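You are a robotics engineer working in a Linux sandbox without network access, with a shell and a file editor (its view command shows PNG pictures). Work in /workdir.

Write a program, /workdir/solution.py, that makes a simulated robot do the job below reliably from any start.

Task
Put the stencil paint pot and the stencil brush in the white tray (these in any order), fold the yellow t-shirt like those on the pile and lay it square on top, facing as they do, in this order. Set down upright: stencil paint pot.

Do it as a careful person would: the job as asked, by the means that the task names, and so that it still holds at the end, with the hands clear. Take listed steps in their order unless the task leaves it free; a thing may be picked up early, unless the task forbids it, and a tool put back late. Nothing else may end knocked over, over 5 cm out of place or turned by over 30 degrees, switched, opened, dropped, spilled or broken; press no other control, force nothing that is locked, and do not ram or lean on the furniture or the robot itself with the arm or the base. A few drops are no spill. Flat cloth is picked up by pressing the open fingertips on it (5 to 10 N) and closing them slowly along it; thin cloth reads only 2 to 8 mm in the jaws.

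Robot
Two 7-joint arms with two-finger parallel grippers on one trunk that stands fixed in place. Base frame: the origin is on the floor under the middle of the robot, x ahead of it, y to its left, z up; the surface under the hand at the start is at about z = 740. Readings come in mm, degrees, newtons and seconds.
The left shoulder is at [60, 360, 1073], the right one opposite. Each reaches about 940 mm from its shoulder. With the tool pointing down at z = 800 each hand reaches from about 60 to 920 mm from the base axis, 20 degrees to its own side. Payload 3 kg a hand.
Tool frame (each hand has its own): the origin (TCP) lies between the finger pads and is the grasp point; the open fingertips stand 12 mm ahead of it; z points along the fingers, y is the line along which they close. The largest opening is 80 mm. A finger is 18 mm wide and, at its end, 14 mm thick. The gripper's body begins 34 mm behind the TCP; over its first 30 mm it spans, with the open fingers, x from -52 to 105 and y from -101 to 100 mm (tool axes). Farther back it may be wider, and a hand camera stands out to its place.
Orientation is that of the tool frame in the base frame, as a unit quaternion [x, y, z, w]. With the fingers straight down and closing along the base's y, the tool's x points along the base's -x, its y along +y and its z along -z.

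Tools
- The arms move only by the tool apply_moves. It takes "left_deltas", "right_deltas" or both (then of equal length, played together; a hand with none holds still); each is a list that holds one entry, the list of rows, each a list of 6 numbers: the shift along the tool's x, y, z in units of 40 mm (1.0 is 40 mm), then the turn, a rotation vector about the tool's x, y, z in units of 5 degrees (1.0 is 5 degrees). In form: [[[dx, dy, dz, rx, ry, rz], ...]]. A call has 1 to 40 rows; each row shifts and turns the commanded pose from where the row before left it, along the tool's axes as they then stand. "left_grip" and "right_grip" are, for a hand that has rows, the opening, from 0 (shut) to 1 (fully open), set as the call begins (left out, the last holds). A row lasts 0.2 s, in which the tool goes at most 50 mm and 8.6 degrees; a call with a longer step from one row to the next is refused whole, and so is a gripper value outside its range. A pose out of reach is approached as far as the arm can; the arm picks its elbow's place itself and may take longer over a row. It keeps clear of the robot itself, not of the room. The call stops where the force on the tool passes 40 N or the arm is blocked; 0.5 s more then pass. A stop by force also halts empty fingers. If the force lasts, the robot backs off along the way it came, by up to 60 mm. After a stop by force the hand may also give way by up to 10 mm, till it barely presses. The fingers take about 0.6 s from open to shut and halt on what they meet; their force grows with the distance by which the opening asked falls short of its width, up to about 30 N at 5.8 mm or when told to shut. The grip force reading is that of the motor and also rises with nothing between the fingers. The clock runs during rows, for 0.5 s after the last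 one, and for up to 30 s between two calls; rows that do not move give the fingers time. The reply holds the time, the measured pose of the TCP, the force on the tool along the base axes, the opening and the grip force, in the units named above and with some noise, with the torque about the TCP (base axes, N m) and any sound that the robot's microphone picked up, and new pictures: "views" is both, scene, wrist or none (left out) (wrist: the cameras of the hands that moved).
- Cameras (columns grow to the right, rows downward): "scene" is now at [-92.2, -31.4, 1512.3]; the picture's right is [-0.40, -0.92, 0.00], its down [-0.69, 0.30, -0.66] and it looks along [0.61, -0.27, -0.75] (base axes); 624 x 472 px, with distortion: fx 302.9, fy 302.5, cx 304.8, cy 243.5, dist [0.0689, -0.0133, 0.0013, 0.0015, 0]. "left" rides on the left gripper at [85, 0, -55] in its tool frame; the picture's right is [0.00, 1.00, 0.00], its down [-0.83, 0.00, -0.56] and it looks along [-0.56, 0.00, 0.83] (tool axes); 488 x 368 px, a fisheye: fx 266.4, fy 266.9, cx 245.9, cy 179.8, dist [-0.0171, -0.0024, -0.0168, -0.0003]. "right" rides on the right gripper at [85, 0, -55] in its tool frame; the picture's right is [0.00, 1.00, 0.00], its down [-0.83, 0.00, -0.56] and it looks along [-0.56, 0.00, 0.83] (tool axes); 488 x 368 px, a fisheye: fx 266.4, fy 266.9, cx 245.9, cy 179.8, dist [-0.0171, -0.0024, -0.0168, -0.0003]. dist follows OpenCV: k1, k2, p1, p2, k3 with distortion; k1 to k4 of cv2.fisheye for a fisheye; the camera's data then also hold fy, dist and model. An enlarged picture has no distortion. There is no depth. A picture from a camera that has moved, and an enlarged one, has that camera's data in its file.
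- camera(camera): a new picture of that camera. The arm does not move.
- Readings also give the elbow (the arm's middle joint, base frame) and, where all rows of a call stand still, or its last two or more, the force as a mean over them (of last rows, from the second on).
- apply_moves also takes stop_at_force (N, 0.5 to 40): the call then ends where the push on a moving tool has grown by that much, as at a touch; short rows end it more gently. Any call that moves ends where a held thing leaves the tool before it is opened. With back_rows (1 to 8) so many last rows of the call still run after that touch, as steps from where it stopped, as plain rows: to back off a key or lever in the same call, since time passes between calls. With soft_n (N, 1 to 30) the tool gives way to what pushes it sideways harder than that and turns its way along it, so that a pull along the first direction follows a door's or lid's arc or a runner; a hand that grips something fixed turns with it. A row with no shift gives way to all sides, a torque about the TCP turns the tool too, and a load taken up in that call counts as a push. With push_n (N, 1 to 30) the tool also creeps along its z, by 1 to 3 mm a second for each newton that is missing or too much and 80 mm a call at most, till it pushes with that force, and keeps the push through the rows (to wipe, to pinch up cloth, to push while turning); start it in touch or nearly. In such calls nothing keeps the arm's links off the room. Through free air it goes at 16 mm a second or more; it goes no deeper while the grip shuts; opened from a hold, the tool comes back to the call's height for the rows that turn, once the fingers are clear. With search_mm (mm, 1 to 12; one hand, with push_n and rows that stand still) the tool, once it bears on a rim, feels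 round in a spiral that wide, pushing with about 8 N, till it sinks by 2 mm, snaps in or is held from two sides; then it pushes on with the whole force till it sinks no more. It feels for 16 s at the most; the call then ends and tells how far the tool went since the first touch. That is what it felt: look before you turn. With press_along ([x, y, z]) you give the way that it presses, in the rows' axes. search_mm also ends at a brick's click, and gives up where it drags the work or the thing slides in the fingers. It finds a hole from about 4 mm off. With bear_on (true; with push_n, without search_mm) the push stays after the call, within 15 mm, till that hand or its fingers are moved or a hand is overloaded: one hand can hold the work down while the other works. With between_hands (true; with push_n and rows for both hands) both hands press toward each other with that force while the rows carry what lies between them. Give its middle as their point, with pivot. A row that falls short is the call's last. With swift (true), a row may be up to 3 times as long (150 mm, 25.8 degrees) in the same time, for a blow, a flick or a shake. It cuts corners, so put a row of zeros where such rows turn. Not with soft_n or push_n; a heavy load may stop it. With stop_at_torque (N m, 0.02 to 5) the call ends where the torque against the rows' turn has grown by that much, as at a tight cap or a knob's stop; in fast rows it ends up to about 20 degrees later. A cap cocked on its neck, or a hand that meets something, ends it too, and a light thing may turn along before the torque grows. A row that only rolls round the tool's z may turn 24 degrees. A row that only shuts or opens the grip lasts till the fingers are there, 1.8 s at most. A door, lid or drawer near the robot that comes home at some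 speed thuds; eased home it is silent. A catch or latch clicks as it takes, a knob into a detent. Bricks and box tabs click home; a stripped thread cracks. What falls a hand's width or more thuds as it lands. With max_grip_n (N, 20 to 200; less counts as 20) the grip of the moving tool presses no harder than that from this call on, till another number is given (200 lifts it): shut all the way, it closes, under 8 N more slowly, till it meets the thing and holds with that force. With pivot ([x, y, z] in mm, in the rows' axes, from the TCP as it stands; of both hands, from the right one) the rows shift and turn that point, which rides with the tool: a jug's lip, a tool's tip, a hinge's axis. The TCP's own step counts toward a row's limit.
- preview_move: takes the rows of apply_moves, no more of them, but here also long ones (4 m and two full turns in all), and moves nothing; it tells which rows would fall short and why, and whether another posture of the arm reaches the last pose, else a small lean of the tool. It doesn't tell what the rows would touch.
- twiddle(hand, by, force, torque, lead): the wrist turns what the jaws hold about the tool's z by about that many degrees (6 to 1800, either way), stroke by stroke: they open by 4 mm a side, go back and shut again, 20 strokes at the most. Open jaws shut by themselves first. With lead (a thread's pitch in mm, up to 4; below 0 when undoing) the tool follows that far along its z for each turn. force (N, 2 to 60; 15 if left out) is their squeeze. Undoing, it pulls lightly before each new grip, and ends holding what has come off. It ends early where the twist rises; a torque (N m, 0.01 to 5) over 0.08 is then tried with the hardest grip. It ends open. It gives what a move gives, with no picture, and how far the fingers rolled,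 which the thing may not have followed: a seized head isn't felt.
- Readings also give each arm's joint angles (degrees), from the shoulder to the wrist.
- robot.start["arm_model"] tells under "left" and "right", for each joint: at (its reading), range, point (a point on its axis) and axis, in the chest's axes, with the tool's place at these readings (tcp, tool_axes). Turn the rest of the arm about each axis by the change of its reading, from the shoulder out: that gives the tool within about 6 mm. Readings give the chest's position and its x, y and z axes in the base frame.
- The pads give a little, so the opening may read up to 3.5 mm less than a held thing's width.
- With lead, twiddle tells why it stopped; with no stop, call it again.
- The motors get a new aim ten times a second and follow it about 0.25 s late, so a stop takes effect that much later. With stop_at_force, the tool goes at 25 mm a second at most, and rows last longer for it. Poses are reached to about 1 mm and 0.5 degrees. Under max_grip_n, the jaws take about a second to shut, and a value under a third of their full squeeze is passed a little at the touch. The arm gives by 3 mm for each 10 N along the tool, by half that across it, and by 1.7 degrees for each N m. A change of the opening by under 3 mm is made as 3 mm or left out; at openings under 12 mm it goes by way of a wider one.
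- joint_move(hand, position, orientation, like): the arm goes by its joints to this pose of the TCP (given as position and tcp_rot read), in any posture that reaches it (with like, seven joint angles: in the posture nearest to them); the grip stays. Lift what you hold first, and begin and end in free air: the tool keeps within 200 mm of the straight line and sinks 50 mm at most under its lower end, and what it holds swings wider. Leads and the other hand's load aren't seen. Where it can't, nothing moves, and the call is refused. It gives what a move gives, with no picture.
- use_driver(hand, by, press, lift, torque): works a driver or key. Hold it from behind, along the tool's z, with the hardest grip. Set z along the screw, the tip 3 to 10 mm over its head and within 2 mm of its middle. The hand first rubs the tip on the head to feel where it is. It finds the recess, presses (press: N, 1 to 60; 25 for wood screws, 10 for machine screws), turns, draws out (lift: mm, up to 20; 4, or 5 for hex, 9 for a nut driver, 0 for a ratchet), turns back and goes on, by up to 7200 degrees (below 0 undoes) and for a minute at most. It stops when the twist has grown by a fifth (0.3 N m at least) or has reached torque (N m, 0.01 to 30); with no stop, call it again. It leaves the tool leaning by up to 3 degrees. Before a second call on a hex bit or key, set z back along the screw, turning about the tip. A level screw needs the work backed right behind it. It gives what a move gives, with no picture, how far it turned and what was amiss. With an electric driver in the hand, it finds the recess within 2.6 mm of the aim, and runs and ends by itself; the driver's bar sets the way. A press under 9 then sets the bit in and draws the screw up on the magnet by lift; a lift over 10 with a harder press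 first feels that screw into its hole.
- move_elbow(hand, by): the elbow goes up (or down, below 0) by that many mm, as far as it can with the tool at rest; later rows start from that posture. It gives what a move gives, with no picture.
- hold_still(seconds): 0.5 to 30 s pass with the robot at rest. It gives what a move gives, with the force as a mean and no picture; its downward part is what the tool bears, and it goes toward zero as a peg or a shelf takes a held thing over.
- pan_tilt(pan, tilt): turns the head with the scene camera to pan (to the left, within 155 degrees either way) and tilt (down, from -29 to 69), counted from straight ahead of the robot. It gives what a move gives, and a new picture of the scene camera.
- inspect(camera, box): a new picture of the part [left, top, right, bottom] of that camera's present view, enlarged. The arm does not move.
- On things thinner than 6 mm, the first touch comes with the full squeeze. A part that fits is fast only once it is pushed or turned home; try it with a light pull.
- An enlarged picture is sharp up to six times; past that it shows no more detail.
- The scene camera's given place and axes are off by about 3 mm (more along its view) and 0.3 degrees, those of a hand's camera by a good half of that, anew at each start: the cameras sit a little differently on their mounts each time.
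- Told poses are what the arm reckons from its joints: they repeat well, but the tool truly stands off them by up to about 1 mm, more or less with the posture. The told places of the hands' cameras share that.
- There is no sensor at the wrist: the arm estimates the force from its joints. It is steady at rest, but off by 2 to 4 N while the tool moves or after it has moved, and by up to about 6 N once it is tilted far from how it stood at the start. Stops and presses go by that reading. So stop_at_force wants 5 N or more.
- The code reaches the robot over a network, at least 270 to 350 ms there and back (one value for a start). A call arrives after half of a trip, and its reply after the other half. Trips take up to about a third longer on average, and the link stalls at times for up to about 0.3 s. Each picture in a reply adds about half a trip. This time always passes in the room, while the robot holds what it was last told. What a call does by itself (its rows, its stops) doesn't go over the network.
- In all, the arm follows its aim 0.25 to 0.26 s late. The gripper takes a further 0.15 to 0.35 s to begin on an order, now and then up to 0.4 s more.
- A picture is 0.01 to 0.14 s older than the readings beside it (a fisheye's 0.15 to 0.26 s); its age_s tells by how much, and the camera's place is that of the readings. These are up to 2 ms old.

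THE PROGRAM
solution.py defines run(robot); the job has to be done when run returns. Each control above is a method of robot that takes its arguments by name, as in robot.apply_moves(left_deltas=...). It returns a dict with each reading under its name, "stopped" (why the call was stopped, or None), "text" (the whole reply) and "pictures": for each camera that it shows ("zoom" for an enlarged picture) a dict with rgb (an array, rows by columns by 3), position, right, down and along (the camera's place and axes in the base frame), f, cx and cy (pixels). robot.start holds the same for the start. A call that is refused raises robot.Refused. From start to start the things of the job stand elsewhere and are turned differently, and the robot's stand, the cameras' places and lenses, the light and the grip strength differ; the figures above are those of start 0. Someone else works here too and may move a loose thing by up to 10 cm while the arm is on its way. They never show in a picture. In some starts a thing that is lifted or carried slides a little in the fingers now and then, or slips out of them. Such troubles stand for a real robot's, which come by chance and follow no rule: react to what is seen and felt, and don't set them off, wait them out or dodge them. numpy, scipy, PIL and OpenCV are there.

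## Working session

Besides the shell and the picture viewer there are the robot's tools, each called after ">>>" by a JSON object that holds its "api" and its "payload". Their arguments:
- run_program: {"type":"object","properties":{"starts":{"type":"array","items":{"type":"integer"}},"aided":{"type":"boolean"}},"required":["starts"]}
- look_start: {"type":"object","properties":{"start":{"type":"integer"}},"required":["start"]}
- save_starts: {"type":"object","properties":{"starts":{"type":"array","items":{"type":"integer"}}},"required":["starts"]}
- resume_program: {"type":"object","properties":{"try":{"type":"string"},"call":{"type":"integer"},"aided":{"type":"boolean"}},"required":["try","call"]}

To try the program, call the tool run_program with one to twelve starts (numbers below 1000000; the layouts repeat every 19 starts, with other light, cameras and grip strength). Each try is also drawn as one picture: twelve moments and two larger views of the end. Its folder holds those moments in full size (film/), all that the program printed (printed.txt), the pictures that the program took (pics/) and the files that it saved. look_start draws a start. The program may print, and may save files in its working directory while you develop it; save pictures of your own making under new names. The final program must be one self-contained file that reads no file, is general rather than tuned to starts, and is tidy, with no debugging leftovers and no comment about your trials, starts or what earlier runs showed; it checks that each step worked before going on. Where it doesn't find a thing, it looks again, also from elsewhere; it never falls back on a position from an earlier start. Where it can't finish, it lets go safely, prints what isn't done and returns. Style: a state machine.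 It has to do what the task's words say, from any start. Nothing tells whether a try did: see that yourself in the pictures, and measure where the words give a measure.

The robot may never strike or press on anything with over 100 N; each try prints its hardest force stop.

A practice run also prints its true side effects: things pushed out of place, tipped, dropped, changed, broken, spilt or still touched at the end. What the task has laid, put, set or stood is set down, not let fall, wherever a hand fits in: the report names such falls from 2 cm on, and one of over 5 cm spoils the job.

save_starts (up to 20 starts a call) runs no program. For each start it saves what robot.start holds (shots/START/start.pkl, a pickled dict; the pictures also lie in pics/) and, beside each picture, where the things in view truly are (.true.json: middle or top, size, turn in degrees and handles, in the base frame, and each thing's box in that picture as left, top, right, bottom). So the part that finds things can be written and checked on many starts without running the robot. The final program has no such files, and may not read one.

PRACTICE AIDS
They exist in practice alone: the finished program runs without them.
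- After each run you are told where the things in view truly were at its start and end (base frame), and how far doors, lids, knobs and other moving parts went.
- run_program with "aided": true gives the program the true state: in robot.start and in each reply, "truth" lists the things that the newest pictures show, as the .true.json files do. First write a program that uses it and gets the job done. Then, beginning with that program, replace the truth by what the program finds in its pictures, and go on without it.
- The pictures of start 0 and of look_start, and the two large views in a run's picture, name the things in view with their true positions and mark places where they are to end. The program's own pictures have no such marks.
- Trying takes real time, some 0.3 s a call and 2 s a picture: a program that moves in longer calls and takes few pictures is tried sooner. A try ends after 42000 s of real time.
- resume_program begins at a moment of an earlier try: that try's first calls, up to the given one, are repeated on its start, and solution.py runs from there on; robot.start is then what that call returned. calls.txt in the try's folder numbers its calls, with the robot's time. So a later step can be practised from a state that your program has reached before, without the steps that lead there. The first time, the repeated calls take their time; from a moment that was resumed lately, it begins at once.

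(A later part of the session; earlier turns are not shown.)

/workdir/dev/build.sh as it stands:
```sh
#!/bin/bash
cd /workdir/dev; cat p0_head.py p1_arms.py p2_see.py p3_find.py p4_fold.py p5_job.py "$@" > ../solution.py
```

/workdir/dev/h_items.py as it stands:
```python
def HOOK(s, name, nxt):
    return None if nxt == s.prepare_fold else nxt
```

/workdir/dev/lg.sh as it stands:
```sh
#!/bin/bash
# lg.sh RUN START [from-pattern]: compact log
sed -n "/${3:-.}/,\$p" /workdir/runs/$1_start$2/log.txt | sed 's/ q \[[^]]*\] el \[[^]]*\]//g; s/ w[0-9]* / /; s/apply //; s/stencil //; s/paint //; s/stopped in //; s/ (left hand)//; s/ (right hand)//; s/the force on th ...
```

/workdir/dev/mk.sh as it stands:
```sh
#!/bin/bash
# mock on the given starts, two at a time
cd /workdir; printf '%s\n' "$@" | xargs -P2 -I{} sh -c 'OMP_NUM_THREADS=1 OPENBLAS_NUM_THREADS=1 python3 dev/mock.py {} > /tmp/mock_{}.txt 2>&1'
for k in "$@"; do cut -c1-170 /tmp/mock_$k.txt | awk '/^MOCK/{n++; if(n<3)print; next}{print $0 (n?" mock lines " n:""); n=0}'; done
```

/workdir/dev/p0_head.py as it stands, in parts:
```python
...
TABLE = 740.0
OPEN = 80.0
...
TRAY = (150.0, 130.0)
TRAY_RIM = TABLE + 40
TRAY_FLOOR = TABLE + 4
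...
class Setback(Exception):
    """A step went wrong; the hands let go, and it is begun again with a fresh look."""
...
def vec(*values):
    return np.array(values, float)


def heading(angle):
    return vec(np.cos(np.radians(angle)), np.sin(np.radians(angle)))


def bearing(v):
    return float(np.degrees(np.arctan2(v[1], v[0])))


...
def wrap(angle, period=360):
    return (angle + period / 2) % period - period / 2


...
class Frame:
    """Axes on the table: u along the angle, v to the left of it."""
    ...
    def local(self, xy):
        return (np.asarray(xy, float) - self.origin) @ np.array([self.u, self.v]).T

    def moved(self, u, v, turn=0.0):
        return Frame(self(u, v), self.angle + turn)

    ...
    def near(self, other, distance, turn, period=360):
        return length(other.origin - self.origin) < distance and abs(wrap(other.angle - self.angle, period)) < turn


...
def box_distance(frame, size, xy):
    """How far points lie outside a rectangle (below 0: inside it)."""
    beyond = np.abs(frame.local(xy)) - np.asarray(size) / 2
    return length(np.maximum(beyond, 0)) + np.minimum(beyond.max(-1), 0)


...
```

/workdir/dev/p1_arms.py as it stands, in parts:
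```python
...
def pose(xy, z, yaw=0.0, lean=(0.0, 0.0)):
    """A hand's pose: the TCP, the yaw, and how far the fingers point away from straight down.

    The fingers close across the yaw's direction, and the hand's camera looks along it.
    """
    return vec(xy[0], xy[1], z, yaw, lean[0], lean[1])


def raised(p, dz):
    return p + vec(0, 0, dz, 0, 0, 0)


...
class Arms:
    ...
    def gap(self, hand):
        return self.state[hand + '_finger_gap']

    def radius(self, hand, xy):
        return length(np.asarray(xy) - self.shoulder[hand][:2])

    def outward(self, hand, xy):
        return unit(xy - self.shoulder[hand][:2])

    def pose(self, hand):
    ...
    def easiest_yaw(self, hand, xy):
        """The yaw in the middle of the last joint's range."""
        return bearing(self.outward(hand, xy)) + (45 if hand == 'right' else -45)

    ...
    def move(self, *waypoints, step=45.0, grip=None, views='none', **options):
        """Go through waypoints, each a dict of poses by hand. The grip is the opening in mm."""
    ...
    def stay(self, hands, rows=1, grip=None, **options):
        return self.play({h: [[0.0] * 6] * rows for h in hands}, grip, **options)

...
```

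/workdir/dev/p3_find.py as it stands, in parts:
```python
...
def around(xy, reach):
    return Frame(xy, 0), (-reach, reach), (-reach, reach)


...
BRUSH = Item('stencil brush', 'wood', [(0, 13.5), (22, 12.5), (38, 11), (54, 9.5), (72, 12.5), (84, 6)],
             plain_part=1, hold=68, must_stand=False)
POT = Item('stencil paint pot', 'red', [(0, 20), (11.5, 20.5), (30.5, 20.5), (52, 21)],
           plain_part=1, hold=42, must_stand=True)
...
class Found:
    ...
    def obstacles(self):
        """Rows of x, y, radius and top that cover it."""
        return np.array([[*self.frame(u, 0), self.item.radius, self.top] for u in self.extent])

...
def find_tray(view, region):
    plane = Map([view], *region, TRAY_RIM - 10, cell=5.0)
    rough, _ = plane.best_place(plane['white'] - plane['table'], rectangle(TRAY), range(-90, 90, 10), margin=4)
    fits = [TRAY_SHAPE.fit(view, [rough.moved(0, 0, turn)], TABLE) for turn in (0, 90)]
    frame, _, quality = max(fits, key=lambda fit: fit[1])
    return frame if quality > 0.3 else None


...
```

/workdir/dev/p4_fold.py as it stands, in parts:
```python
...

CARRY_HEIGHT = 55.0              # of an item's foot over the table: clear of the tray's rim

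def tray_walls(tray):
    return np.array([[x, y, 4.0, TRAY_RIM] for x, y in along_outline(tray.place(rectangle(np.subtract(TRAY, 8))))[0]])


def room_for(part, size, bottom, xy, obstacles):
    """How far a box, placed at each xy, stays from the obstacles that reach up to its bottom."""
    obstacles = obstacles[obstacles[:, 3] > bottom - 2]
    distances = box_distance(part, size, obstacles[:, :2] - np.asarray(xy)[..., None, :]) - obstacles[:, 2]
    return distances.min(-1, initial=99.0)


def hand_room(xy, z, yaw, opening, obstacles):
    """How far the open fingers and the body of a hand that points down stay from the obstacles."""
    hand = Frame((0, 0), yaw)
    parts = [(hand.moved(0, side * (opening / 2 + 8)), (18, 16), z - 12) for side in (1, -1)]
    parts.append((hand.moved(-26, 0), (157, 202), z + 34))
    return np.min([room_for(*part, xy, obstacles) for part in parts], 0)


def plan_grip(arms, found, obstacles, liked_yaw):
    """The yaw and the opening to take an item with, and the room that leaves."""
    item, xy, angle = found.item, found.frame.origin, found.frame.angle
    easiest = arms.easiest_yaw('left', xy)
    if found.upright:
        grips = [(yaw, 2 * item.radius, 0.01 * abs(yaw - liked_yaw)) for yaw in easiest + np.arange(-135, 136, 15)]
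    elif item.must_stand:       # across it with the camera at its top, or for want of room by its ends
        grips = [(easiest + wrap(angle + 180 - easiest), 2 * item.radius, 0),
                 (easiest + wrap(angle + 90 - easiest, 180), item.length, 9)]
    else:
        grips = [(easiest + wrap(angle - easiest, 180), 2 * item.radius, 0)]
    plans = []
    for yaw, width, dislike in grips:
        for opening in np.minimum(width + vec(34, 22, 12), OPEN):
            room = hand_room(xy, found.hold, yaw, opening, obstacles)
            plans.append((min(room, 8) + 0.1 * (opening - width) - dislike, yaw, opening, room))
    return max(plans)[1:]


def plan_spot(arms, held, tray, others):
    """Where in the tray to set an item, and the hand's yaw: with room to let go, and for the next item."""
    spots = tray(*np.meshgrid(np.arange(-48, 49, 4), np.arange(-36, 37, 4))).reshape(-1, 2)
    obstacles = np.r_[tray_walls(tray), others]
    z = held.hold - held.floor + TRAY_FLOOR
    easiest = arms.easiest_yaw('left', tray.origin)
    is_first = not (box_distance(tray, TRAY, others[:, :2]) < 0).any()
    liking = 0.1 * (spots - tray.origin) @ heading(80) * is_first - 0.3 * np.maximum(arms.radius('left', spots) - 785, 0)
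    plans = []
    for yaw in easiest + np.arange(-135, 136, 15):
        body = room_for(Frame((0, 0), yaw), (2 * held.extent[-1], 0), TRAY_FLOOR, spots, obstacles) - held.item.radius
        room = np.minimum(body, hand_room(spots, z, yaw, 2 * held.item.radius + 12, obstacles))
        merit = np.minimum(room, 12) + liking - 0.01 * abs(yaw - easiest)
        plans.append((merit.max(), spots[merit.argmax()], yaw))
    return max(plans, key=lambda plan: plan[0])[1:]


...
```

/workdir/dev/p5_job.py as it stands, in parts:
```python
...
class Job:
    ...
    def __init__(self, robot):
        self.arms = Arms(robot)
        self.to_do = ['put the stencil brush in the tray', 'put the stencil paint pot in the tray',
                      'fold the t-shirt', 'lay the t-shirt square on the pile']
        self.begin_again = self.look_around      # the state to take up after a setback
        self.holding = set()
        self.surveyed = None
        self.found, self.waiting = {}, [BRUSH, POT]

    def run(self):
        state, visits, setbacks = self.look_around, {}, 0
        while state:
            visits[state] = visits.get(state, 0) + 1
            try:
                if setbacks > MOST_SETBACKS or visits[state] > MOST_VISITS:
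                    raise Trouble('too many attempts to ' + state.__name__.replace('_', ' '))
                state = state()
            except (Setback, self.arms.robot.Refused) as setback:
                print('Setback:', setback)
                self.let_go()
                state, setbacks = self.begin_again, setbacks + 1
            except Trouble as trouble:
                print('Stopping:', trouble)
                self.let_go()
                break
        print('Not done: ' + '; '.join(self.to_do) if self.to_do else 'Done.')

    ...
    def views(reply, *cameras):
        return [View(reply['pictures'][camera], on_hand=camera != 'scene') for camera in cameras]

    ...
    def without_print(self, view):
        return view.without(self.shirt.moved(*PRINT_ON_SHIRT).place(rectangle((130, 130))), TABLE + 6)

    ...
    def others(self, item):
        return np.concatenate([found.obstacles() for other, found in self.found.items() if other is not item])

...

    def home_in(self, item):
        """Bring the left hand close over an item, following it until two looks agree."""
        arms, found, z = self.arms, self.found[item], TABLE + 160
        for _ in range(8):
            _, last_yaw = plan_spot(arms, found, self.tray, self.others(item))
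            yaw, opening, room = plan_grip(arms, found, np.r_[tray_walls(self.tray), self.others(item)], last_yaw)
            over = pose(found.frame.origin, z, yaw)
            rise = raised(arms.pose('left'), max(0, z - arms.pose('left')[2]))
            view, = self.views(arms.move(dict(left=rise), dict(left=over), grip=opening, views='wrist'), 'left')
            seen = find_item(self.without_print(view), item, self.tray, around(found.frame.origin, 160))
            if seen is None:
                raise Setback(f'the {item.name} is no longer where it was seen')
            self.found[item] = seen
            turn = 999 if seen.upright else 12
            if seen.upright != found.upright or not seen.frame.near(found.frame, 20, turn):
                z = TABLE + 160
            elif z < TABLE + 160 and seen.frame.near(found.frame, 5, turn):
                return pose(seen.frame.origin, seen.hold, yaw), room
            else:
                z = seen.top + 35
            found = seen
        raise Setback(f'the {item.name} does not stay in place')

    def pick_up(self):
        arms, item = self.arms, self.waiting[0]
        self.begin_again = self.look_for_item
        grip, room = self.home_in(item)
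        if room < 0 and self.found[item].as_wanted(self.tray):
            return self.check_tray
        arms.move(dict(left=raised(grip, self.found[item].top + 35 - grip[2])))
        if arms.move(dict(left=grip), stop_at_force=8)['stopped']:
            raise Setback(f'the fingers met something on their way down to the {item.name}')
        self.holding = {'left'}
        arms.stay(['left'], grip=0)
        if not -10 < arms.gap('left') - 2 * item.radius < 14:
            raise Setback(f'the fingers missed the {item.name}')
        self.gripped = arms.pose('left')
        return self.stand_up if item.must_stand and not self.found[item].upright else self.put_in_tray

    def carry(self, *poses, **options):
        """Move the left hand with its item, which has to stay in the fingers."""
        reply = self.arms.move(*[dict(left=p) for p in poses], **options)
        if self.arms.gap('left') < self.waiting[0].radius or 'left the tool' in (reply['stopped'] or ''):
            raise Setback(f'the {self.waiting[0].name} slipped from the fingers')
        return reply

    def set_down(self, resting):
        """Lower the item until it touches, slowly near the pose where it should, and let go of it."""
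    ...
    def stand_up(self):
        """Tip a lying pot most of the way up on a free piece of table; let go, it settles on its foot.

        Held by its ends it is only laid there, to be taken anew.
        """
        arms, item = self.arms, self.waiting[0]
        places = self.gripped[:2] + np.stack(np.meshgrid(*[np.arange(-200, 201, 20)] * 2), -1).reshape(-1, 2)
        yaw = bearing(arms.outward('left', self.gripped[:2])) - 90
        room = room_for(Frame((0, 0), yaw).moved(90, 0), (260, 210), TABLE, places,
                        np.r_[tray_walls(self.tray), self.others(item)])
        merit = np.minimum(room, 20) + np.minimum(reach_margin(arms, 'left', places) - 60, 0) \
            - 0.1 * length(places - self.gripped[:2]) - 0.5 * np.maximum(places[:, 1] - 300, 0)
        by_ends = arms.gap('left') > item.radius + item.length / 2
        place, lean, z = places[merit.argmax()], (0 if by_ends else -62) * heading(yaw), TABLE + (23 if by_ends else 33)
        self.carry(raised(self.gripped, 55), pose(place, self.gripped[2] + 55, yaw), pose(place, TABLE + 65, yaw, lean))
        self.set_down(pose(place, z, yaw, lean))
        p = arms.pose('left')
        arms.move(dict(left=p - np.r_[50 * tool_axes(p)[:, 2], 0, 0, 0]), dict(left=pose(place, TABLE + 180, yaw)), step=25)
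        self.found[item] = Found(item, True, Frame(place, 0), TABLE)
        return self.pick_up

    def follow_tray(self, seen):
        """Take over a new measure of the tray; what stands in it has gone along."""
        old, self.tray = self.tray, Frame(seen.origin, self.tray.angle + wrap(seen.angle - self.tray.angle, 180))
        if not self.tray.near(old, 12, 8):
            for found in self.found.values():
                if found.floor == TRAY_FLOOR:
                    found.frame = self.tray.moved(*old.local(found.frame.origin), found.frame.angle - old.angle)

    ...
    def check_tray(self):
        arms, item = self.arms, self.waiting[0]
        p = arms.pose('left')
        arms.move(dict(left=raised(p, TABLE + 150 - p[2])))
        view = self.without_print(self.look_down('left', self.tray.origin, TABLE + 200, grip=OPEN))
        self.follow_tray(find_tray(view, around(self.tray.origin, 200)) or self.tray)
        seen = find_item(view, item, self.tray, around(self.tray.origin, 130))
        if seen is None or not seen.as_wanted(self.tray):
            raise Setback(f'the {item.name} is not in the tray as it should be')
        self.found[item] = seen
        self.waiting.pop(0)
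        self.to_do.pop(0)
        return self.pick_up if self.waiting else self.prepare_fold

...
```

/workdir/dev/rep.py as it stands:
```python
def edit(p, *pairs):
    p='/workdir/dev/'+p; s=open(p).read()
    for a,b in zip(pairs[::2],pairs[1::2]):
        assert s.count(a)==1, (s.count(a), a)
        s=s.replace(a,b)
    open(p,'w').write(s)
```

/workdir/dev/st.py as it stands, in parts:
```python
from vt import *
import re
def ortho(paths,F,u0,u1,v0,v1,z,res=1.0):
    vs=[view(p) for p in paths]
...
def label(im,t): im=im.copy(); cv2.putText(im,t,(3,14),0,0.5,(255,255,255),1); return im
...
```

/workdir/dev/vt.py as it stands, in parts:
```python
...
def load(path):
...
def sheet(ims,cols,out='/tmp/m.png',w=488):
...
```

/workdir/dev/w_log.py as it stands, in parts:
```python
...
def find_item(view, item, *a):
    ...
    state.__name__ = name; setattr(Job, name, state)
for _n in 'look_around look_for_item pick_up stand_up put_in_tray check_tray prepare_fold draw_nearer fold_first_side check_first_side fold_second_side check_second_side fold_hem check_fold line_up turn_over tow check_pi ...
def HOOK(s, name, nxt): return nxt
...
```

```bash
cd /workdir/dev && python3 - <<'EOF'
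from rep import edit
edit('p4_fold.py',
'''def hand_room(xy, z, yaw, opening, obstacles):
    """How far the open fingers and the body of a hand that points down stay from the obstacles."""
    hand = Frame((0, 0), yaw)
    parts = [(hand.moved(0, side * (opening / 2 + 8)), (18, 16), z - 12) for side in (1, -1)]
    parts.append((hand.moved(-26, 0), (157, 202), z + 34))
    return np.min([room_for(*part, xy, obstacles) for part in parts], 0)
''','''def hand_room(xy, z, yaw, opening, obstacles):
    """How far the jaws and the body of a hand that points down stay from the obstacles."""
    hand = Frame((0, 0), yaw)
    return np.minimum(room_for(hand, (18, opening + 30), z - 12, xy, obstacles),
                      room_for(hand.moved(-26, 0), (157, 202), z + 34, xy, obstacles))
''',
'''    """The yaw and the opening to take an item with, and the room that leaves."""
    item, xy, angle = found.item, found.frame.origin, found.frame.angle
    easiest = arms.easiest_yaw('left', xy)
    if found.upright:
        grips = [(yaw, 2 * item.radius, 0.01 * abs(yaw - liked_yaw)) for yaw in easiest + np.arange(-135, 136, 15)]
    elif item.must_stand:       # across it with the camera at its top, or for want of room by its ends
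        grips = [(easiest + wrap(angle + 180 - easiest), 2 * item.radius, 0),
                 (easiest + wrap(angle + 90 - easiest, 180), item.length, 9)]
    else:
        grips = [(easiest + wrap(angle - easiest, 180), 2 * item.radius, 0)]
    plans = []
    for yaw, width, dislike in grips:
        for opening in np.minimum(width + vec(34, 22, 12), OPEN):
            room = hand_room(xy, found.hold, yaw, opening, obstacles)
            plans.append((min(room, 8) + 0.1 * (opening - width) - dislike, yaw, opening, room))
    return max(plans)[1:]
''','''    """The height, the yaw and the opening to take an item with, and the room that leaves."""
    item, xy, angle = found.item, found.frame.origin, found.frame.angle
    easiest = arms.easiest_yaw('left', xy)
    if found.upright:           # for want of room by its very top
        grips = [(z, yaw, 2 * item.radius, dislike + 0.01 * abs(yaw - liked_yaw))
                 for z, dislike in ((found.hold, 0), (found.top + 2, 9)) for yaw in easiest + np.arange(-135, 136, 15)]
    elif item.must_stand:       # across it with the camera at its top, or for want of room by its ends
        grips = [(found.hold, easiest + wrap(angle + 180 - easiest), 2 * item.radius, 0),
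                 (found.hold, easiest + wrap(angle + 90 - easiest, 180), item.length, 9)]
    else:
        grips = [(found.hold, easiest + wrap(angle - easiest, 180), 2 * item.radius, 0)]
    plans = []
    for z, yaw, width, dislike in grips:
        for opening in np.minimum(width + vec(34, 22, 12), OPEN):
            room = hand_room(xy, z, yaw, opening, obstacles)
            plans.append((min(room, 8) + 0.1 * (opening - width) - dislike, z, yaw, opening, room))
    return max(plans)[1:]
''',
"CARRY_HEIGHT = 53.0 ","CARRY_HEIGHT = 51.0 ") if 'CARRY_HEIGHT = 53' in open('p4_fold.py').read() else print('carry in', [n for n in ('p3_find.py','p4_fold.py') if 'CARRY_HEIGHT =' in open(n).read()], )
EOF
grep -n "CARRY_HEIGHT =" p*.py
```

```text
carry in ['p4_fold.py']
p4_fold.py:5:CARRY_HEIGHT = 55.0              # of an item's foot over the table: clear of the tray's rim
```

```bash
cd /workdir/dev && python3 - <<'EOF'
from rep import edit
s=open('p4_fold.py').read()
a=s.index('def hand_room'); b=s.index('def plan_spot')
s=s[:a]+'''def hand_room(xy, z, yaw, opening, obstacles):
    """How far the jaws and the body of a hand that points down stay from the obstacles."""
    hand = Frame((0, 0), yaw)
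    return np.minimum(room_for(hand, (18, opening + 30), z - 12, xy, obstacles),
                      room_for(hand.moved(-26, 0), (157, 202), z + 34, xy, obstacles))


def plan_grip(arms, found, obstacles, liked_yaw):
    """The height, the yaw and the opening to take an item with, and the room that leaves."""
    item, xy, angle = found.item, found.frame.origin, found.frame.angle
    easiest = arms.easiest_yaw('left', xy)
    if found.upright:           # for want of room by its very top
        grips = [(z, yaw, 2 * item.radius, dislike + 0.01 * abs(yaw - liked_yaw))
                 for z, dislike in ((found.hold, 0), (found.top + 2, 9)) for yaw in easiest + np.arange(-135, 136, 15)]
    elif item.must_stand:       # across it with the camera at its top, or for want of room by its ends
        grips = [(found.hold, easiest + wrap(angle + 180 - easiest), 2 * item.radius, 0),
                 (found.hold, easiest + wrap(angle + 90 - easiest, 180), item.length, 9)]
    else:
        grips = [(found.hold, easiest + wrap(angle - easiest, 180), 2 * item.radius, 0)]
    plans = []
    for z, yaw, width, dislike in grips:
        for opening in np.minimum(width + vec(34, 22, 12), OPEN):
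            room = hand_room(xy, z, yaw, opening, obstacles)
            plans.append((min(room, 8) + 0.1 * (opening - width) - dislike, z, yaw, opening, room))
    return max(plans)[1:]


'''+s[b:]
open('p4_fold.py','w').write(s.replace("CARRY_HEIGHT = 55.0 ","CARRY_HEIGHT = 51.0 "))
edit('p5_job.py',
'''            yaw, opening, room = plan_grip(arms, found, np.r_[tray_walls(self.tray), self.others(item)], last_yaw)
''','''            hold, yaw, opening, room = plan_grip(arms, found, np.r_[tray_walls(self.tray), self.others(item)], last_yaw)
''',
'''                return pose(seen.frame.origin, seen.hold, yaw), room
''','''                seen.hold = hold
                return pose(seen.frame.origin, hold, yaw), room
''',
"if room < 0 and self.found","if room < -3 and self.found")
EOF
cat > h_tip2.py <<'EOF'
def HOOK(s, name, nxt):
    if name == 'pick_up' and s.waiting[0] is POT and not hasattr(s, 'tipped'):
        s.tipped = 1; a = s.arms; g = s.gripped
        xy = s.tray.origin + 30*heading(-100) + 12*heading(START*77)
        yaw = bearing(a.outward('left', xy)) - 90 + (START % 3 - 1)*20
        lean = -66*heading(yaw)
        s.carry(raised(g, 70), pose(g[:2], g[2]+90, yaw), pose(xy, TABLE+150, yaw, lean), pose(xy+22*heading(yaw), TABLE+84, yaw, lean))
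        a.stay(['left'], grip=70); s.holding = set(); p = a.pose('left')
        a.move(dict(left=raised(p, 100)), dict(left=pose(xy, TABLE+200, yaw)))
        return s.look_for_item
    return None if nxt == s.prepare_fold else nxt
EOF
./build.sh w_log.py h_items.py && ./mk.sh 0 2 3 4 9 10; ./build.sh w_log.py h_tip2.py; ./mk.sh 5 8 9 10 12 13 14 16 | grep -v "Setback\|Not done"
```

```text
Not done: fold the t-shirt; lay the t-shirt square on the pile
start 0 calls 25 t 50 elbow y (347, 3, 1398) z (1132, 22, 'left')
Not done: fold the t-shirt; lay the t-shirt square on the pile
start 2 calls 24 t 46 elbow y (357, 2, 1394) z (1171, 21, 'left')
Not done: fold the t-shirt; lay the t-shirt square on the pile
start 3 calls 23 t 45 elbow y (347, 2, 1398) z (1104, 20, 'left')
Not done: fold the t-shirt; lay the t-shirt square on the pile
start 4 calls 23 t 45 elbow y (352, 1, 1398) z (1128, 9, 'left')
Not done: fold the t-shirt; lay the t-shirt square on the pile
start 9 calls 24 t 48 elbow y (357, 8, 1296) z (1230, 21, 'left')
Not done: fold the t-shirt; lay the t-shirt square on the pile
start 10 calls 23 t 46 elbow y (343, 2, 1398) z (1206, 20, 'left')
MOCK call 19 left [731. 124. 857.] err 2 [ 43.  84. -33.  29. -22. 104. -59.]
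MOCK call 19 left [731. 113. 824.] err 12 [ 48.  89. -49.  30.  -6. 100. -60.]
Stopping: too many attempts to pick up
start 5 calls 91 t 156 elbow y (553, 57, 1293) z (1022, 20, 'left')
MOCK call 19 left [731.  19. 890.] err 6 [ 48.  86. -35.  20. -23. 100. -60.]
MOCK call 19 left [730.   8. 857.] err 16 [ 50.  91. -48.  20.  -8.  98. -59.]
start 8 calls 33 t 68 elbow y (404, 22, 947) z (942, 28, 'left')
Stopping: too many attempts to pick up
start 9 calls 93 t 165 elbow y (357, 8, 1296) z (1225, 19, 'left')
Stopping: too many attempts to pick up
start 10 calls 92 t 160 elbow y (343, 80, 1365) z (1140, 18, 'left')
start 12 calls 34 t 72 elbow y (405, 33, 1291) z (1203, 6, 'left')
start 13 calls 34 t 71 elbow y (352, 33, 1307) z (1168, 19, 'left')
start 14 calls 34 t 69 elbow y (408, 33, 1336) z (1141, 19, 'left')
start 16 calls 34 t 69 elbow y (378, 33, 1325) z (1153, 6, 'left')
```

>>> {"api": "run_program", "payload": {"starts": [123,124,126,127,128,130], "aided": true}}

```text
start 123: the program ran to its end; ended at 170 s after 64 calls; force stops 0; side effects: stencil paint pot was let fall 4 cm into its place; picture: runs/019_start123/film.png
truly, at the start (base frame, mm): stencil paint pot middle [482.0, 235.0, 766.0], turned -61.0 degrees; white tray inside top [712.0, 219.0, 744.0], turned -81.0 degrees; stencil brush middle [418.0, 282.0, 782.0], turned -26.0 degrees; yellow t-shirt middle [649.0, -182.0, 742.0], its own corners (two of the hem, then the upper outer ends) [[415.0, -19.0, 742.0], [420.0, -352.0, 742.0], [767.0, -433.0, 743.0], [759.0, 72.0, 743.0]], the middle of its top edge [852.0, -179.0, 742.0], 100% lying open; white tray middle [712.0, 219.0, 760.0], turned -81.0 degrees
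truly, at the end (base frame, mm): stencil paint pot middle [713.0, 186.0, 770.0], turned -59.0 degrees; white tray inside top [711.0, 213.0, 744.0], turned -82.0 degrees; stencil brush middle [737.0, 258.0, 786.0], turned -27.0 degrees; yellow t-shirt middle [649.0, -182.0, 742.0], its own corners (two of the hem, then the upper outer ends) [[415.0, -19.0, 742.0], [420.0, -352.0, 742.0], [767.0, -433.0, 743.0], [759.0, 72.0, 743.0]], the middle of its top edge [852.0, -179.0, 742.0], 100% lying open; white tray middle [711.0, 213.0, 760.0], turned -82.0 degrees; folded yellow t-shirt middle [692.0, -670.0, 771.0], turned -56.0 degrees; folded yellow t-shirt middle [697.0, -664.0, 750.0], turned -58.0 degrees
Setback: the fingers met something on their way down to the stencil paint pot
Setback: the fingers met something on their way down to the stencil paint pot
Setback: the fingers met something on their way down to the stencil paint pot
Not done: fold the t-shirt; lay the t-shirt square on the pile

start 124: the program ran to its end; ended at 173 s after 66 calls; force stops 0; side effects: tee paint was dropped, not set down; stencil paint pot was let fall 5 cm into its place; picture: runs/019_start124/film.png
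truly, at the start (base frame, mm): stencil paint pot middle [502.0, 141.0, 766.0], turned -115.0 degrees; white tray inside top [725.0, 143.0, 744.0], turned -78.0 degrees; stencil brush middle [563.0, 131.0, 782.0], turned 163.0 degrees; yellow t-shirt middle [666.0, -267.0, 742.0], its own corners (two of the hem, then the upper outer ends) [[406.0, -150.0, 742.0], [473.0, -476.0, 742.0], [829.0, -491.0, 743.0], [726.0, 3.0, 743.0]], the middle of its top edge [865.0, -226.0, 742.0], 100% lying open; white tray middle [725.0, 143.0, 760.0], turned -78.0 degrees; folded yellow t-shirt middle [554.0, -647.0, 771.0], turned -58.0 degrees; folded yellow t-shirt middle [560.0, -642.0, 750.0], turned -60.0 degrees
truly, at the end (base frame, mm): stencil paint pot middle [709.0, 95.0, 765.0], turned -4.0 degrees; white tray inside top [725.0, 139.0, 744.0], turned -78.0 degrees; stencil brush middle [750.0, 184.0, 786.0], turned 168.0 degrees; yellow t-shirt middle [666.0, -267.0, 742.0], its own corners (two of the hem, then the upper outer ends) [[406.0, -150.0, 742.0], [473.0, -476.0, 742.0], [829.0, -491.0, 743.0], [726.0, 3.0, 743.0]], the middle of its top edge [865.0, -226.0, 742.0], 100% lying open; folded yellow t-shirt middle [554.0, -647.0, 771.0], turned -58.0 degrees; folded yellow t-shirt middle [560.0, -642.0, 750.0], turned -60.0 degrees; white tray middle [725.0, 139.0, 760.0], turned -78.0 degrees
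Setback: the fingers met something on their way down to the stencil paint pot
Setback: the fingers met something on their way down to the stencil paint pot
Setback: the fingers met something on their way down to the stencil paint pot
Setback: the fingers met something on their way down to the stencil paint pot
Setback: the fingers met something on their way down to the stencil paint pot
Setback: the fingers met something on their way down to the stencil paint pot
Stopping: too many attempts to pick up
Not done: put the stencil paint pot in the tray; fold the t-shirt; lay the t-shirt square on the pile

start 126: the program ran to its end; ended at 159 s after 66 calls; force stops 0; side effects: tee paint was dropped, not set down; stencil paint pot was let fall 5 cm into its place; picture: runs/019_start126/film.png
truly, at the start (base frame, mm): stencil paint pot middle [455.0, 146.0, 766.0], turned 61.0 degrees; white tray inside top [719.0, 194.0, 744.0], turned -69.0 degrees; stencil brush middle [702.0, 20.0, 782.0], turned -135.0 degrees; yellow t-shirt middle [748.0, -288.0, 742.0], its own corners (two of the hem, then the upper outer ends) [[504.0, -142.0, 742.0], [532.0, -474.0, 742.0], [884.0, -530.0, 743.0], [841.0, -27.0, 743.0]], the middle of its top edge [950.0, -271.0, 742.0], 100% lying open; white tray middle [719.0, 194.0, 760.0], turned -69.0 degrees
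truly, at the end (base frame, mm): stencil paint pot middle [708.0, 141.0, 765.0], turned -42.0 degrees; white tray inside top [719.0, 190.0, 744.0], turned -68.0 degrees; stencil brush middle [734.0, 238.0, 786.0], turned -135.0 degrees; yellow t-shirt middle [748.0, -288.0, 742.0], its own corners (two of the hem, then the upper outer ends) [[504.0, -142.0, 742.0], [532.0, -474.0, 742.0], [884.0, -530.0, 743.0], [841.0, -27.0, 743.0]], the middle of its top edge [950.0, -271.0, 742.0], 100% lying open; white tray middle [719.0, 190.0, 760.0], turned -68.0 degrees; folded yellow t-shirt middle [708.0, -666.0, 771.0], turned -77.0 degrees; folded yellow t-shirt middle [718.0, -654.0, 750.0], turned -79.0 degrees
Setback: the fingers met something on their way down to the stencil paint pot
Setback: the fingers met something on their way down to the stencil paint pot
Setback: the fingers met something on their way down to the stencil paint pot
Setback: the fingers met something on their way down to the stencil paint pot
Setback: the fingers met something on their way down to the stencil paint pot
Setback: the fingers met something on their way down to the stencil paint pot
Stopping: too many attempts to pick up
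Not done: put the stencil paint pot in the tray; fold the t-shirt; lay the t-shirt square on the pile

start 127: the program ran to its end; ended at 93 s after 43 calls; force stops 0; side effects: none; picture: runs/019_start127/film.png
truly, at the start (base frame, mm): stencil paint pot middle [520.0, 82.0, 766.0], turned -129.0 degrees; white tray inside top [683.0, 113.0, 744.0], turned -79.0 degrees; stencil brush middle [620.0, 295.0, 782.0], turned -145.0 degrees; yellow t-shirt middle [681.0, -292.0, 742.0], its own corners (two of the hem, then the upper outer ends) [[444.0, -133.0, 742.0], [455.0, -466.0, 742.0], [804.0, -540.0, 743.0], [787.0, -36.0, 743.0]], the middle of its top edge [884.0, -285.0, 742.0], 100% lying open; white tray middle [683.0, 113.0, 760.0], turned -79.0 degrees
truly, at the end (base frame, mm): stencil paint pot middle [684.0, 81.0, 770.0], turned -132.0 degrees; white tray inside top [683.0, 113.0, 744.0], turned -79.0 degrees; stencil brush middle [686.0, 127.0, 757.0], turned -108.0 degrees; yellow t-shirt middle [681.0, -292.0, 742.0], its own corners (two of the hem, then the upper outer ends) [[444.0, -133.0, 742.0], [455.0, -466.0, 742.0], [804.0, -540.0, 743.0], [787.0, -36.0, 743.0]], the middle of its top edge [884.0, -285.0, 742.0], 100% lying open; white tray middle [683.0, 113.0, 760.0], turned -79.0 degrees; folded yellow t-shirt middle [607.0, -716.0, 771.0], turned -113.0 degrees; folded yellow t-shirt middle [616.0, -711.0, 750.0], turned -116.0 degrees
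Setback: the stencil brush slipped from the fingers
Setback: the stencil paint pot slipped from the fingers
Not done: fold the t-shirt; lay the t-shirt square on the pile

start 128: the program ran to its end; ended at 211 s after 76 calls; force stops 0; side effects: stencil paint pot was let fall 4 cm into its place; picture: runs/019_start128/film.png
truly, at the start (base frame, mm): stencil paint pot middle [637.0, -23.0, 766.0], turned 65.0 degrees; white tray inside top [681.0, 295.0, 744.0], turned -145.0 degrees; stencil brush middle [486.0, -1.0, 782.0], turned 99.0 degrees; yellow t-shirt middle [672.0, -275.0, 742.0], its own corners (two of the hem, then the upper outer ends) [[417.0, -148.0, 742.0], [470.0, -476.0, 742.0], [826.0, -505.0, 743.0], [745.0, -7.0, 743.0]], the middle of its top edge [872.0, -242.0, 742.0], 100% lying open; white tray middle [681.0, 295.0, 760.0], turned -145.0 degrees
truly, at the end (base frame, mm): stencil paint pot middle [589.0, 148.0, 765.0], turned 160.0 degrees; white tray inside top [556.0, 179.0, 744.0], turned -19.0 degrees; stencil brush middle [525.0, 179.0, 756.0], turned -160.0 degrees; yellow t-shirt middle [672.0, -275.0, 742.0], its own corners (two of the hem, then the upper outer ends) [[417.0, -148.0, 742.0], [470.0, -476.0, 742.0], [826.0, -505.0, 743.0], [745.0, -7.0, 743.0]], the middle of its top edge [872.0, -242.0, 742.0], 100% lying open; white tray middle [556.0, 179.0, 760.0], turned -19.0 degrees; folded yellow t-shirt middle [534.0, -635.0, 771.0], turned -62.0 degrees; folded yellow t-shirt middle [541.0, -631.0, 750.0], turned -65.0 degrees
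Setback: the stencil paint pot met something on its way down
Setback: the stencil paint pot met something on its way down
Setback: the fingers met something on their way down to the stencil paint pot
Setback: the fingers met something on their way down to the stencil paint pot
Setback: the fingers met something on their way down to the stencil paint pot
Setback: the fingers met something on their way down to the stencil paint pot
Stopping: too many attempts to pick up
Not done: put the stencil paint pot in the tray; fold the t-shirt; lay the t-shirt square on the pile

start 130: the program ran to its end; ended at 158 s after 66 calls; force stops 0; side effects: tee paint was dropped, not set down; stencil paint pot was let fall 5 cm into its place; picture: runs/019_start130/film.png
truly, at the start (base frame, mm): stencil paint pot middle [534.0, -41.0, 766.0], turned -77.0 degrees; white tray inside top [646.0, 127.0, 744.0], turned -155.0 degrees; stencil brush middle [706.0, -57.0, 782.0], turned -21.0 degrees; yellow t-shirt middle [753.0, -383.0, 742.0], its own corners (two of the hem, then the upper outer ends) [[507.0, -239.0, 742.0], [538.0, -567.0, 741.0], [891.0, -624.0, 743.0], [844.0, -122.0, 743.0]], the middle of its top edge [955.0, -365.0, 742.0], 100% lying open; white tray middle [646.0, 127.0, 760.0], turned -155.0 degrees
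truly, at the end (base frame, mm): stencil paint pot middle [640.0, 147.0, 765.0], turned -21.0 degrees; white tray inside top [648.0, 125.0, 744.0], turned -155.0 degrees; stencil brush middle [678.0, 178.0, 786.0], turned -30.0 degrees; yellow t-shirt middle [753.0, -383.0, 742.0], its own corners (two of the hem, then the upper outer ends) [[507.0, -239.0, 742.0], [538.0, -567.0, 741.0], [891.0, -624.0, 743.0], [844.0, -122.0, 743.0]], the middle of its top edge [955.0, -365.0, 742.0], 100% lying open; white tray middle [648.0, 125.0, 760.0], turned -155.0 degrees; folded yellow t-shirt middle [618.0, -662.0, 772.0], turned -105.0 degrees; folded yellow t-shirt middle [627.0, -661.0, 751.0], turned -107.0 degrees
Setback: the fingers met something on their way down to the stencil paint pot
Setback: the fingers met something on their way down to the stencil paint pot
Setback: the fingers met something on their way down to the stencil paint pot
Setback: the fingers met something on their way down to the stencil paint pot
Setback: the fingers met something on their way down to the stencil paint pot
Setback: the fingers met something on their way down to the stencil paint pot
Stopping: too many attempts to pick up
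Not done: put the stencil paint pot in the tray; fold the t-shirt; lay the t-shirt square on the pile
```

```bash
cd /workdir && dev/lg.sh 019 128 'STATE look_for' | head -32; cd dev; rm -f /tmp/m.png; python3 - <<'EOF'
from st import *
ims=[]
for k,n in ((123,8),(124,8),(126,8),(128,7),(128,9),(130,8)):
    P=sorted(glob.glob(f'/workdir/runs/019_start{k}/pics/*_left.png')); ims.append(label(load(P[n])['rgb'],str(k)))
sheet(ims,3,w=400)
EOF
```

```text
STATE look_for_item
22 t 59.5 | l 540 211 1100 -0 0 -0 F0.1 gap 44.5 | r 570 -480 1100 -0 0 0 F-0.5 gap 45.0  scene right left
item pot (False, '[665.1 244.3] 292.9') truth ([665.0, 247.0, 765.0], 90) ERR 2.7
STATE pick_up
23 t 65.3 | l 665 244 900 113 -0 0 F0.7 gap 75.4  left
item pot (False, '[665.7 245.9] 291.7') truth ([665.0, 247.0, 765.0], 90) ERR 1.3
24 t 67.6 | l 666 246 821 112 0 0 F-0.2 gap 75.4  left
item pot (False, '[664.4 249. ] 291.6') truth ([665.0, 247.0, 765.0], 90) ERR 2.1
25 t 69.0 | l 665 249 821 112 0 0 F-0.5 gap 75.4 
26 t 72.0 | l 664 249 767 112 -0 0 F0.7 gap 75.4 
27 t 77.9 | l 664 249 767 111 0 0 F0.4 gap 44.5 
STATE stand_up
28 t 86.2 | l 605 149 806 -101 11 60 F3.5 gap 44.3 
29 t 87.9 | l 603 149 797 -101 11 61 F-0.4 gap 43.9 STOP row 1: force changed by as much
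RAISED Setback('the pot met something on its way down')
30 t 89.3 | l 604 149 797 -101 11 61 F-0.7 gap 43.9 | r 570 -480 1100 0 0 0 F-0.3 gap 45.0 
31 t 90.7 | l 604 149 796 -101 11 61 F2.0 gap 43.9 STOP row 1: force changed by as much
32 t 92.1 | l 604 149 798 -101 11 61 F5.5 gap 65.9 
33 t 93.8 | l 603 148 938 -101 11 61 F-0.7 gap 65.9 | r 570 -480 1100 -0 0 0 F-0.2 gap 45.0 
STATE look_for_item
34 t 98.1 | l 539 210 1100 0 0 0 F-2.1 gap 44.8 | r 570 -480 1100 0 0 0 F-0.3 gap 45.0  scene right left
item pot (False, '[602.2 149.5] 79.0') truth ([602.0, 151.0, 765.0], 90) ERR 1.6
STATE pick_up
35 t 103.4 | l 602 149 900 -101 0 -0 F0.9 gap 76.0  left
item pot (False, '[599.6 147.3] 78.2') truth ([602.0, 151.0, 765.0], 90) ERR 4.4
36 t 105.7 | l 600 148 817 -102 -0 0 F0.2 gap 76.0  left
item pot (False, '[599.3 145.9] 78.6') truth ([602.0, 151.0, 765.0], 90) ERR 5.8
37 t 107.1 | l 599 145 817 -102 -0 0 F-0.4 gap 76.0 
38 t 110.1 | l 600 146 763 -102 0 -0 F0.6 gap 76.0 
39 t 116.0 | l 599 146 764 -102 -0 -0 F-1.1 gap 44.1 
STATE stand_up
40 t 119.3 | l 601 146 810 -112 23 57 F14.5 gap 44.3 
```

View /tmp/m.png

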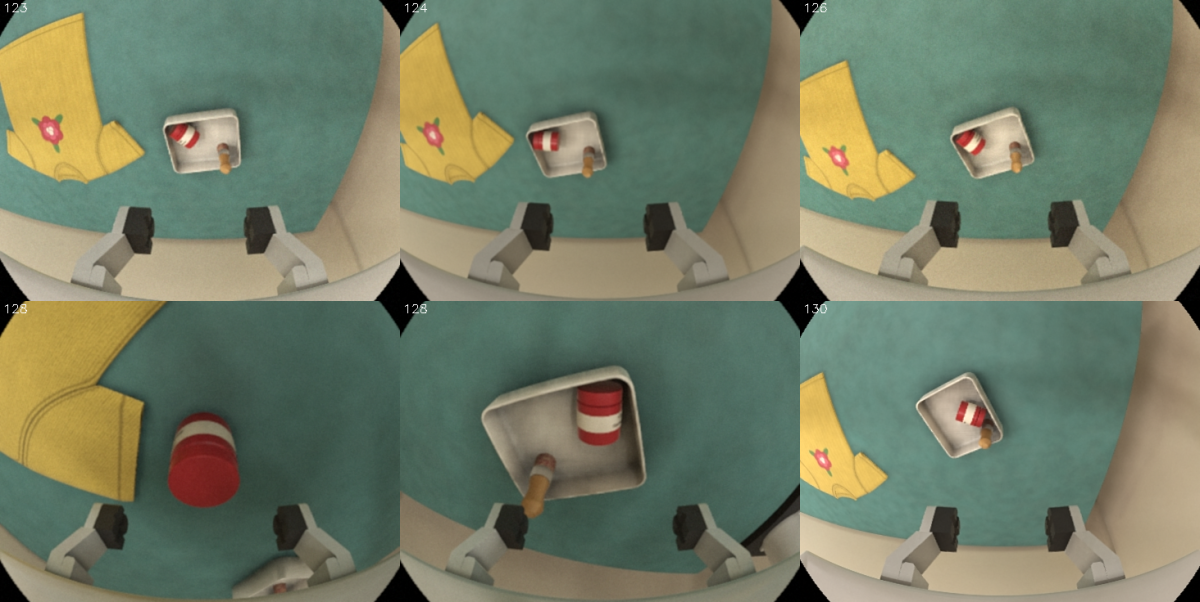

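```bash
cd /workdir/dev && python3 - <<'EOF'
from rep import edit
s=open('p4_fold.py').read()
a=s.index('def plan_grip'); b=s.index('def plan_spot')
s=s[:a]+'''def plan_grip(arms, found, obstacles, liked_yaw):
    """The pose and the opening to take an item with, and the room that leaves."""
    item, frame, width = found.item, found.frame, 2 * found.item.radius
    easiest = arms.easiest_yaw('left', frame.origin)
    if found.upright:           # for want of room by its very top
        grips = [(pose(frame.origin, z, yaw), width, dislike + 0.01 * abs(yaw - liked_yaw))
                 for z, dislike in ((found.hold, 0), (found.top + 2, 9)) for yaw in easiest + np.arange(-135, 136, 15)]
    else:                       # with the camera at its top if it has to be stood up; for want of room off its middle
        yaw = easiest + wrap(frame.angle + 180 - easiest, 360 if item.must_stand else 180)
        grips = [(pose(frame(u, 0), found.hold, yaw), width, 0.4 * abs(u)) for u in (0, 8, -8, 15, -15)]
    plans = []
    for grip, width, dislike in grips:
        for spare in (34, 22, 12):
            room = hand_room(grip[:2], grip[2], grip[3], width + spare, obstacles)
            plans.append((min(room, 8) + 0.1 * spare - dislike, grip, width + spare, room))
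    return max(plans, key=lambda plan: plan[0])[1:]


'''+s[b:]
s=s.replace(''', width, dislike + 0.01''',''', dislike + 0.01''').replace("yaw), width, 0.4","yaw), 0.4").replace("for grip, width, dislike in","for grip, dislike in")
open('p4_fold.py','w').write(s)
edit('p4_fold.py',
'''    is_first = not (box_distance(tray, TRAY, others[:, :2]) < 0).any()
    liking = 0.1 * (spots - tray.origin) @ heading(80) * is_first - 0.3 * np.maximum(arms.radius('left', spots) - 785, 0)
''','''    side = heading(80 if held.item is BRUSH else -100)      # the tall brush goes to the side away from the shirt
    liking = 0.1 * (spots - tray.origin) @ side - 0.3 * np.maximum(arms.radius('left', spots) - 785, 0)
''',
"with room to let go, and for the next item.","with room to let go, and for the other item.")
s=open('p5_job.py').read()
a=s.index('    def home_in'); b=s.index('    def carry')
s=s[:a]+'''    def plan_grip(self, found):
        others = self.others(found.item)
        _, last_yaw = plan_spot(self.arms, found, self.tray, others)
        return plan_grip(self.arms, found, np.r_[tray_walls(self.tray), others], last_yaw)

    def home_in(self, item):
        """Bring the left hand close over an item, following it until two looks agree; the grip and its room."""
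        arms, found, z = self.arms, self.found[item], TABLE + 160
        grip, opening, _ = self.plan_grip(found)
        for _ in range(8):
            rise = raised(arms.pose('left'), max(0, z - arms.pose('left')[2]))
            reply = arms.move(dict(left=rise), dict(left=pose(grip, z, grip[3])), grip=opening, views='wrist')
            view = self.without_print(*self.views(reply, 'left'))
            if found.floor == TRAY_FLOOR and z == TABLE + 160:
                self.follow_tray(find_tray(view, around(self.tray.origin, 200)))
            seen = find_item(view, item, self.tray, around(found.frame.origin, 160))
            if seen is None:
                raise Setback(f'the {item.name} is no longer where it was seen')
            self.found[item] = seen
            grip, opening, room = self.plan_grip(seen)
            turn = 999 if seen.upright else 12
            if seen.upright != found.upright or not seen.frame.near(found.frame, 20, turn):
                z = TABLE + 160
            elif z < TABLE + 160 and seen.frame.near(found.frame, 5, turn):
                arms.move(dict(left=pose(grip, z, grip[3])), grip=opening)
                return grip, room
            else:
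                z = max(seen.top + 35, self.others(item)[:, 3].max())
            found = seen
        raise Setback(f'the {item.name} does not stay in place')

    def pick_up(self):
        arms, item = self.arms, self.waiting[0]
        self.begin_again = self.look_for_item
        grip, room = self.home_in(item)
        found = self.found[item]
        if room < -1 and found.floor == TRAY_FLOOR:
            return self.check_tray if found.upright else self.roll_clear
        if room < -1 and self.waiting == [POT, BRUSH]:
            self.waiting.reverse()
            return self.pick_up
        if arms.move(dict(left=grip), stop_at_force=8)['stopped']:
            raise Setback(f'the fingers met something on their way down to the {item.name}')
        self.holding = {'left'}
        arms.stay(['left'], grip=0)
        if not -10 < arms.gap('left') - 2 * item.radius < 2:
            raise Setback(f'the fingers did not close on the {item.name}')
        self.gripped, found.hold = arms.pose('left'), grip[2]
        return self.stand_up if item.must_stand and not found.upright else self.put_in_tray

    def roll_clear(self):
        """Roll an item that lies against the tray's wall toward the middle, under the shut fingertips."""
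        arms, found = self.arms, self.found[self.waiting[0]]
        way = found.frame.v * np.sign(found.frame.local(self.tray.origin)[1])
        on_top = pose(found.frame.origin + way * (4 if found.top < TRAY_RIM else -9), found.top + 12, arms.pose('left')[3])
        arms.move(dict(left=raised(on_top, 22)), grip=0)
        arms.move(dict(left=raised(on_top, -8)), step=2.5, stop_at_force=5)
        arms.move(dict(left=arms.pose('left') + np.r_[36 * way, 0, 0, 0, 0]), step=4, push_n=5)
        return self.pick_up

'''+s[b:]
open('p5_job.py','w').write(s)
edit('p5_job.py',
'''        self.to_do = ['put the stencil brush in the tray', 'put the stencil paint pot in the tray',
                      'fold the t-shirt', 'lay the t-shirt square on the pile']
''','''        self.waiting = [POT, BRUSH]
        self.to_do = ['fold the t-shirt', 'lay the t-shirt square on the pile']
''',
"        self.found, self.waiting = {}, [BRUSH, POT]\n","        self.found = {}\n",
"        print('Not done: ' + '; '.join(self.to_do) if self.to_do else 'Done.')",
"""        left = [f'put the {item.name} in the tray' for item in self.waiting] + self.to_do
        print('Not done: ' + '; '.join(left) if left else 'Done.')""",
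"        self.to_do.pop(0)\n","",
'''        """Tip a lying pot most of the way up on a free piece of table; let go, it settles on its foot.

        Held by its ends it is only laid there, to be taken anew.
        """
''','''        """Tip a lying pot most of the way up on a free piece of table; let go, it settles on its foot."""
''',
'''        by_ends = arms.gap('left') > item.radius + item.length / 2
        place, lean, z = places[merit.argmax()], (0 if by_ends else -62) * heading(yaw), TABLE + (23 if by_ends else 33)
''','''        place, lean = places[merit.argmax()], -62 * heading(yaw)
''',
"self.set_down(pose(place, z, yaw, lean))","self.set_down(pose(place, TABLE + 33, yaw, lean))",
'''        old, self.tray = self.tray, Frame(seen.origin, self.tray.angle + wrap(seen.angle - self.tray.angle, 180))
''','''        if seen is None:
            return
        old, self.tray = self.tray, Frame(seen.origin, self.tray.angle + wrap(seen.angle - self.tray.angle, 180))
''',
"self.follow_tray(find_tray(view, around(self.tray.origin, 200)) or self.tray)","self.follow_tray(find_tray(view, around(self.tray.origin, 200)))")
edit('w_log.py',"pick_up stand_up","pick_up roll_clear stand_up")
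EOF
./build.sh w_log.py h_items.py && ./mk.sh $(seq 0 18) | grep -v "Not done: fold"; ./build.sh w_log.py h_tip2.py
```

```text
start 0 calls 25 t 46 elbow y (347, 3, 1398) z (1137, 10, 'left')
start 1 calls 24 t 42 elbow y (348, 2, 1388) z (1174, 10, 'left')
start 2 calls 24 t 42 elbow y (357, 2, 1394) z (1126, 10, 'left')
start 3 calls 23 t 43 elbow y (353, 18, 1268) z (1105, 9, 'left')
start 4 calls 23 t 41 elbow y (352, 1, 1398) z (1132, 20, 'left')
start 5 calls 24 t 41 elbow y (379, 18, 1330) z (1200, 10, 'left')
start 6 calls 23 t 41 elbow y (347, 2, 1398) z (1185, 20, 'left')
start 7 calls 23 t 42 elbow y (360, 7, 1310) z (1110, 9, 'left')
start 8 calls 24 t 42 elbow y (347, 3, 1398) z (1148, 10, 'left')
start 9 calls 26 t 51 elbow y (356, 17, 1399) z (1222, 11, 'left')
start 10 calls 23 t 42 elbow y (343, 2, 1398) z (1196, 9, 'left')
start 11 calls 24 t 43 elbow y (350, 2, 1396) z (1192, 10, 'left')
start 12 calls 25 t 44 elbow y (351, 2, 1399) z (1205, 18, 'left')
start 13 calls 24 t 40 elbow y (354, 15, 1351) z (1221, 10, 'left')
start 14 calls 25 t 45 elbow y (382, 23, 1271) z (1221, 6, 'left')
start 15 calls 23 t 44 elbow y (386, 18, 1261) z (1121, 9, 'left')
start 16 calls 24 t 41 elbow y (345, 3, 1398) z (1153, 17, 'left')
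start 17 calls 24 t 46 elbow y (348, 2, 1391) z (1218, 10, 'left')
start 18 calls 24 t 43 elbow y (351, 2, 1385) z (1184, 10, 'left')
```

```bash
cd /workdir/dev && python3 - <<'EOF'
from rep import edit
edit('p5_job.py',"self.others(item)[:, 3].max())","self.others(item)[:, 3].max() + 14)")
EOF
./build.sh w_log.py h_tip2.py; ./mk.sh 12 14 | grep -v "Setback\|Not done"
```

```text
start 12 calls 33 t 62 elbow y (355, 32, 1279) z (1194, 28, 'left')
start 14 calls 33 t 61 elbow y (377, 32, 1294) z (1141, 8, 'left')
```

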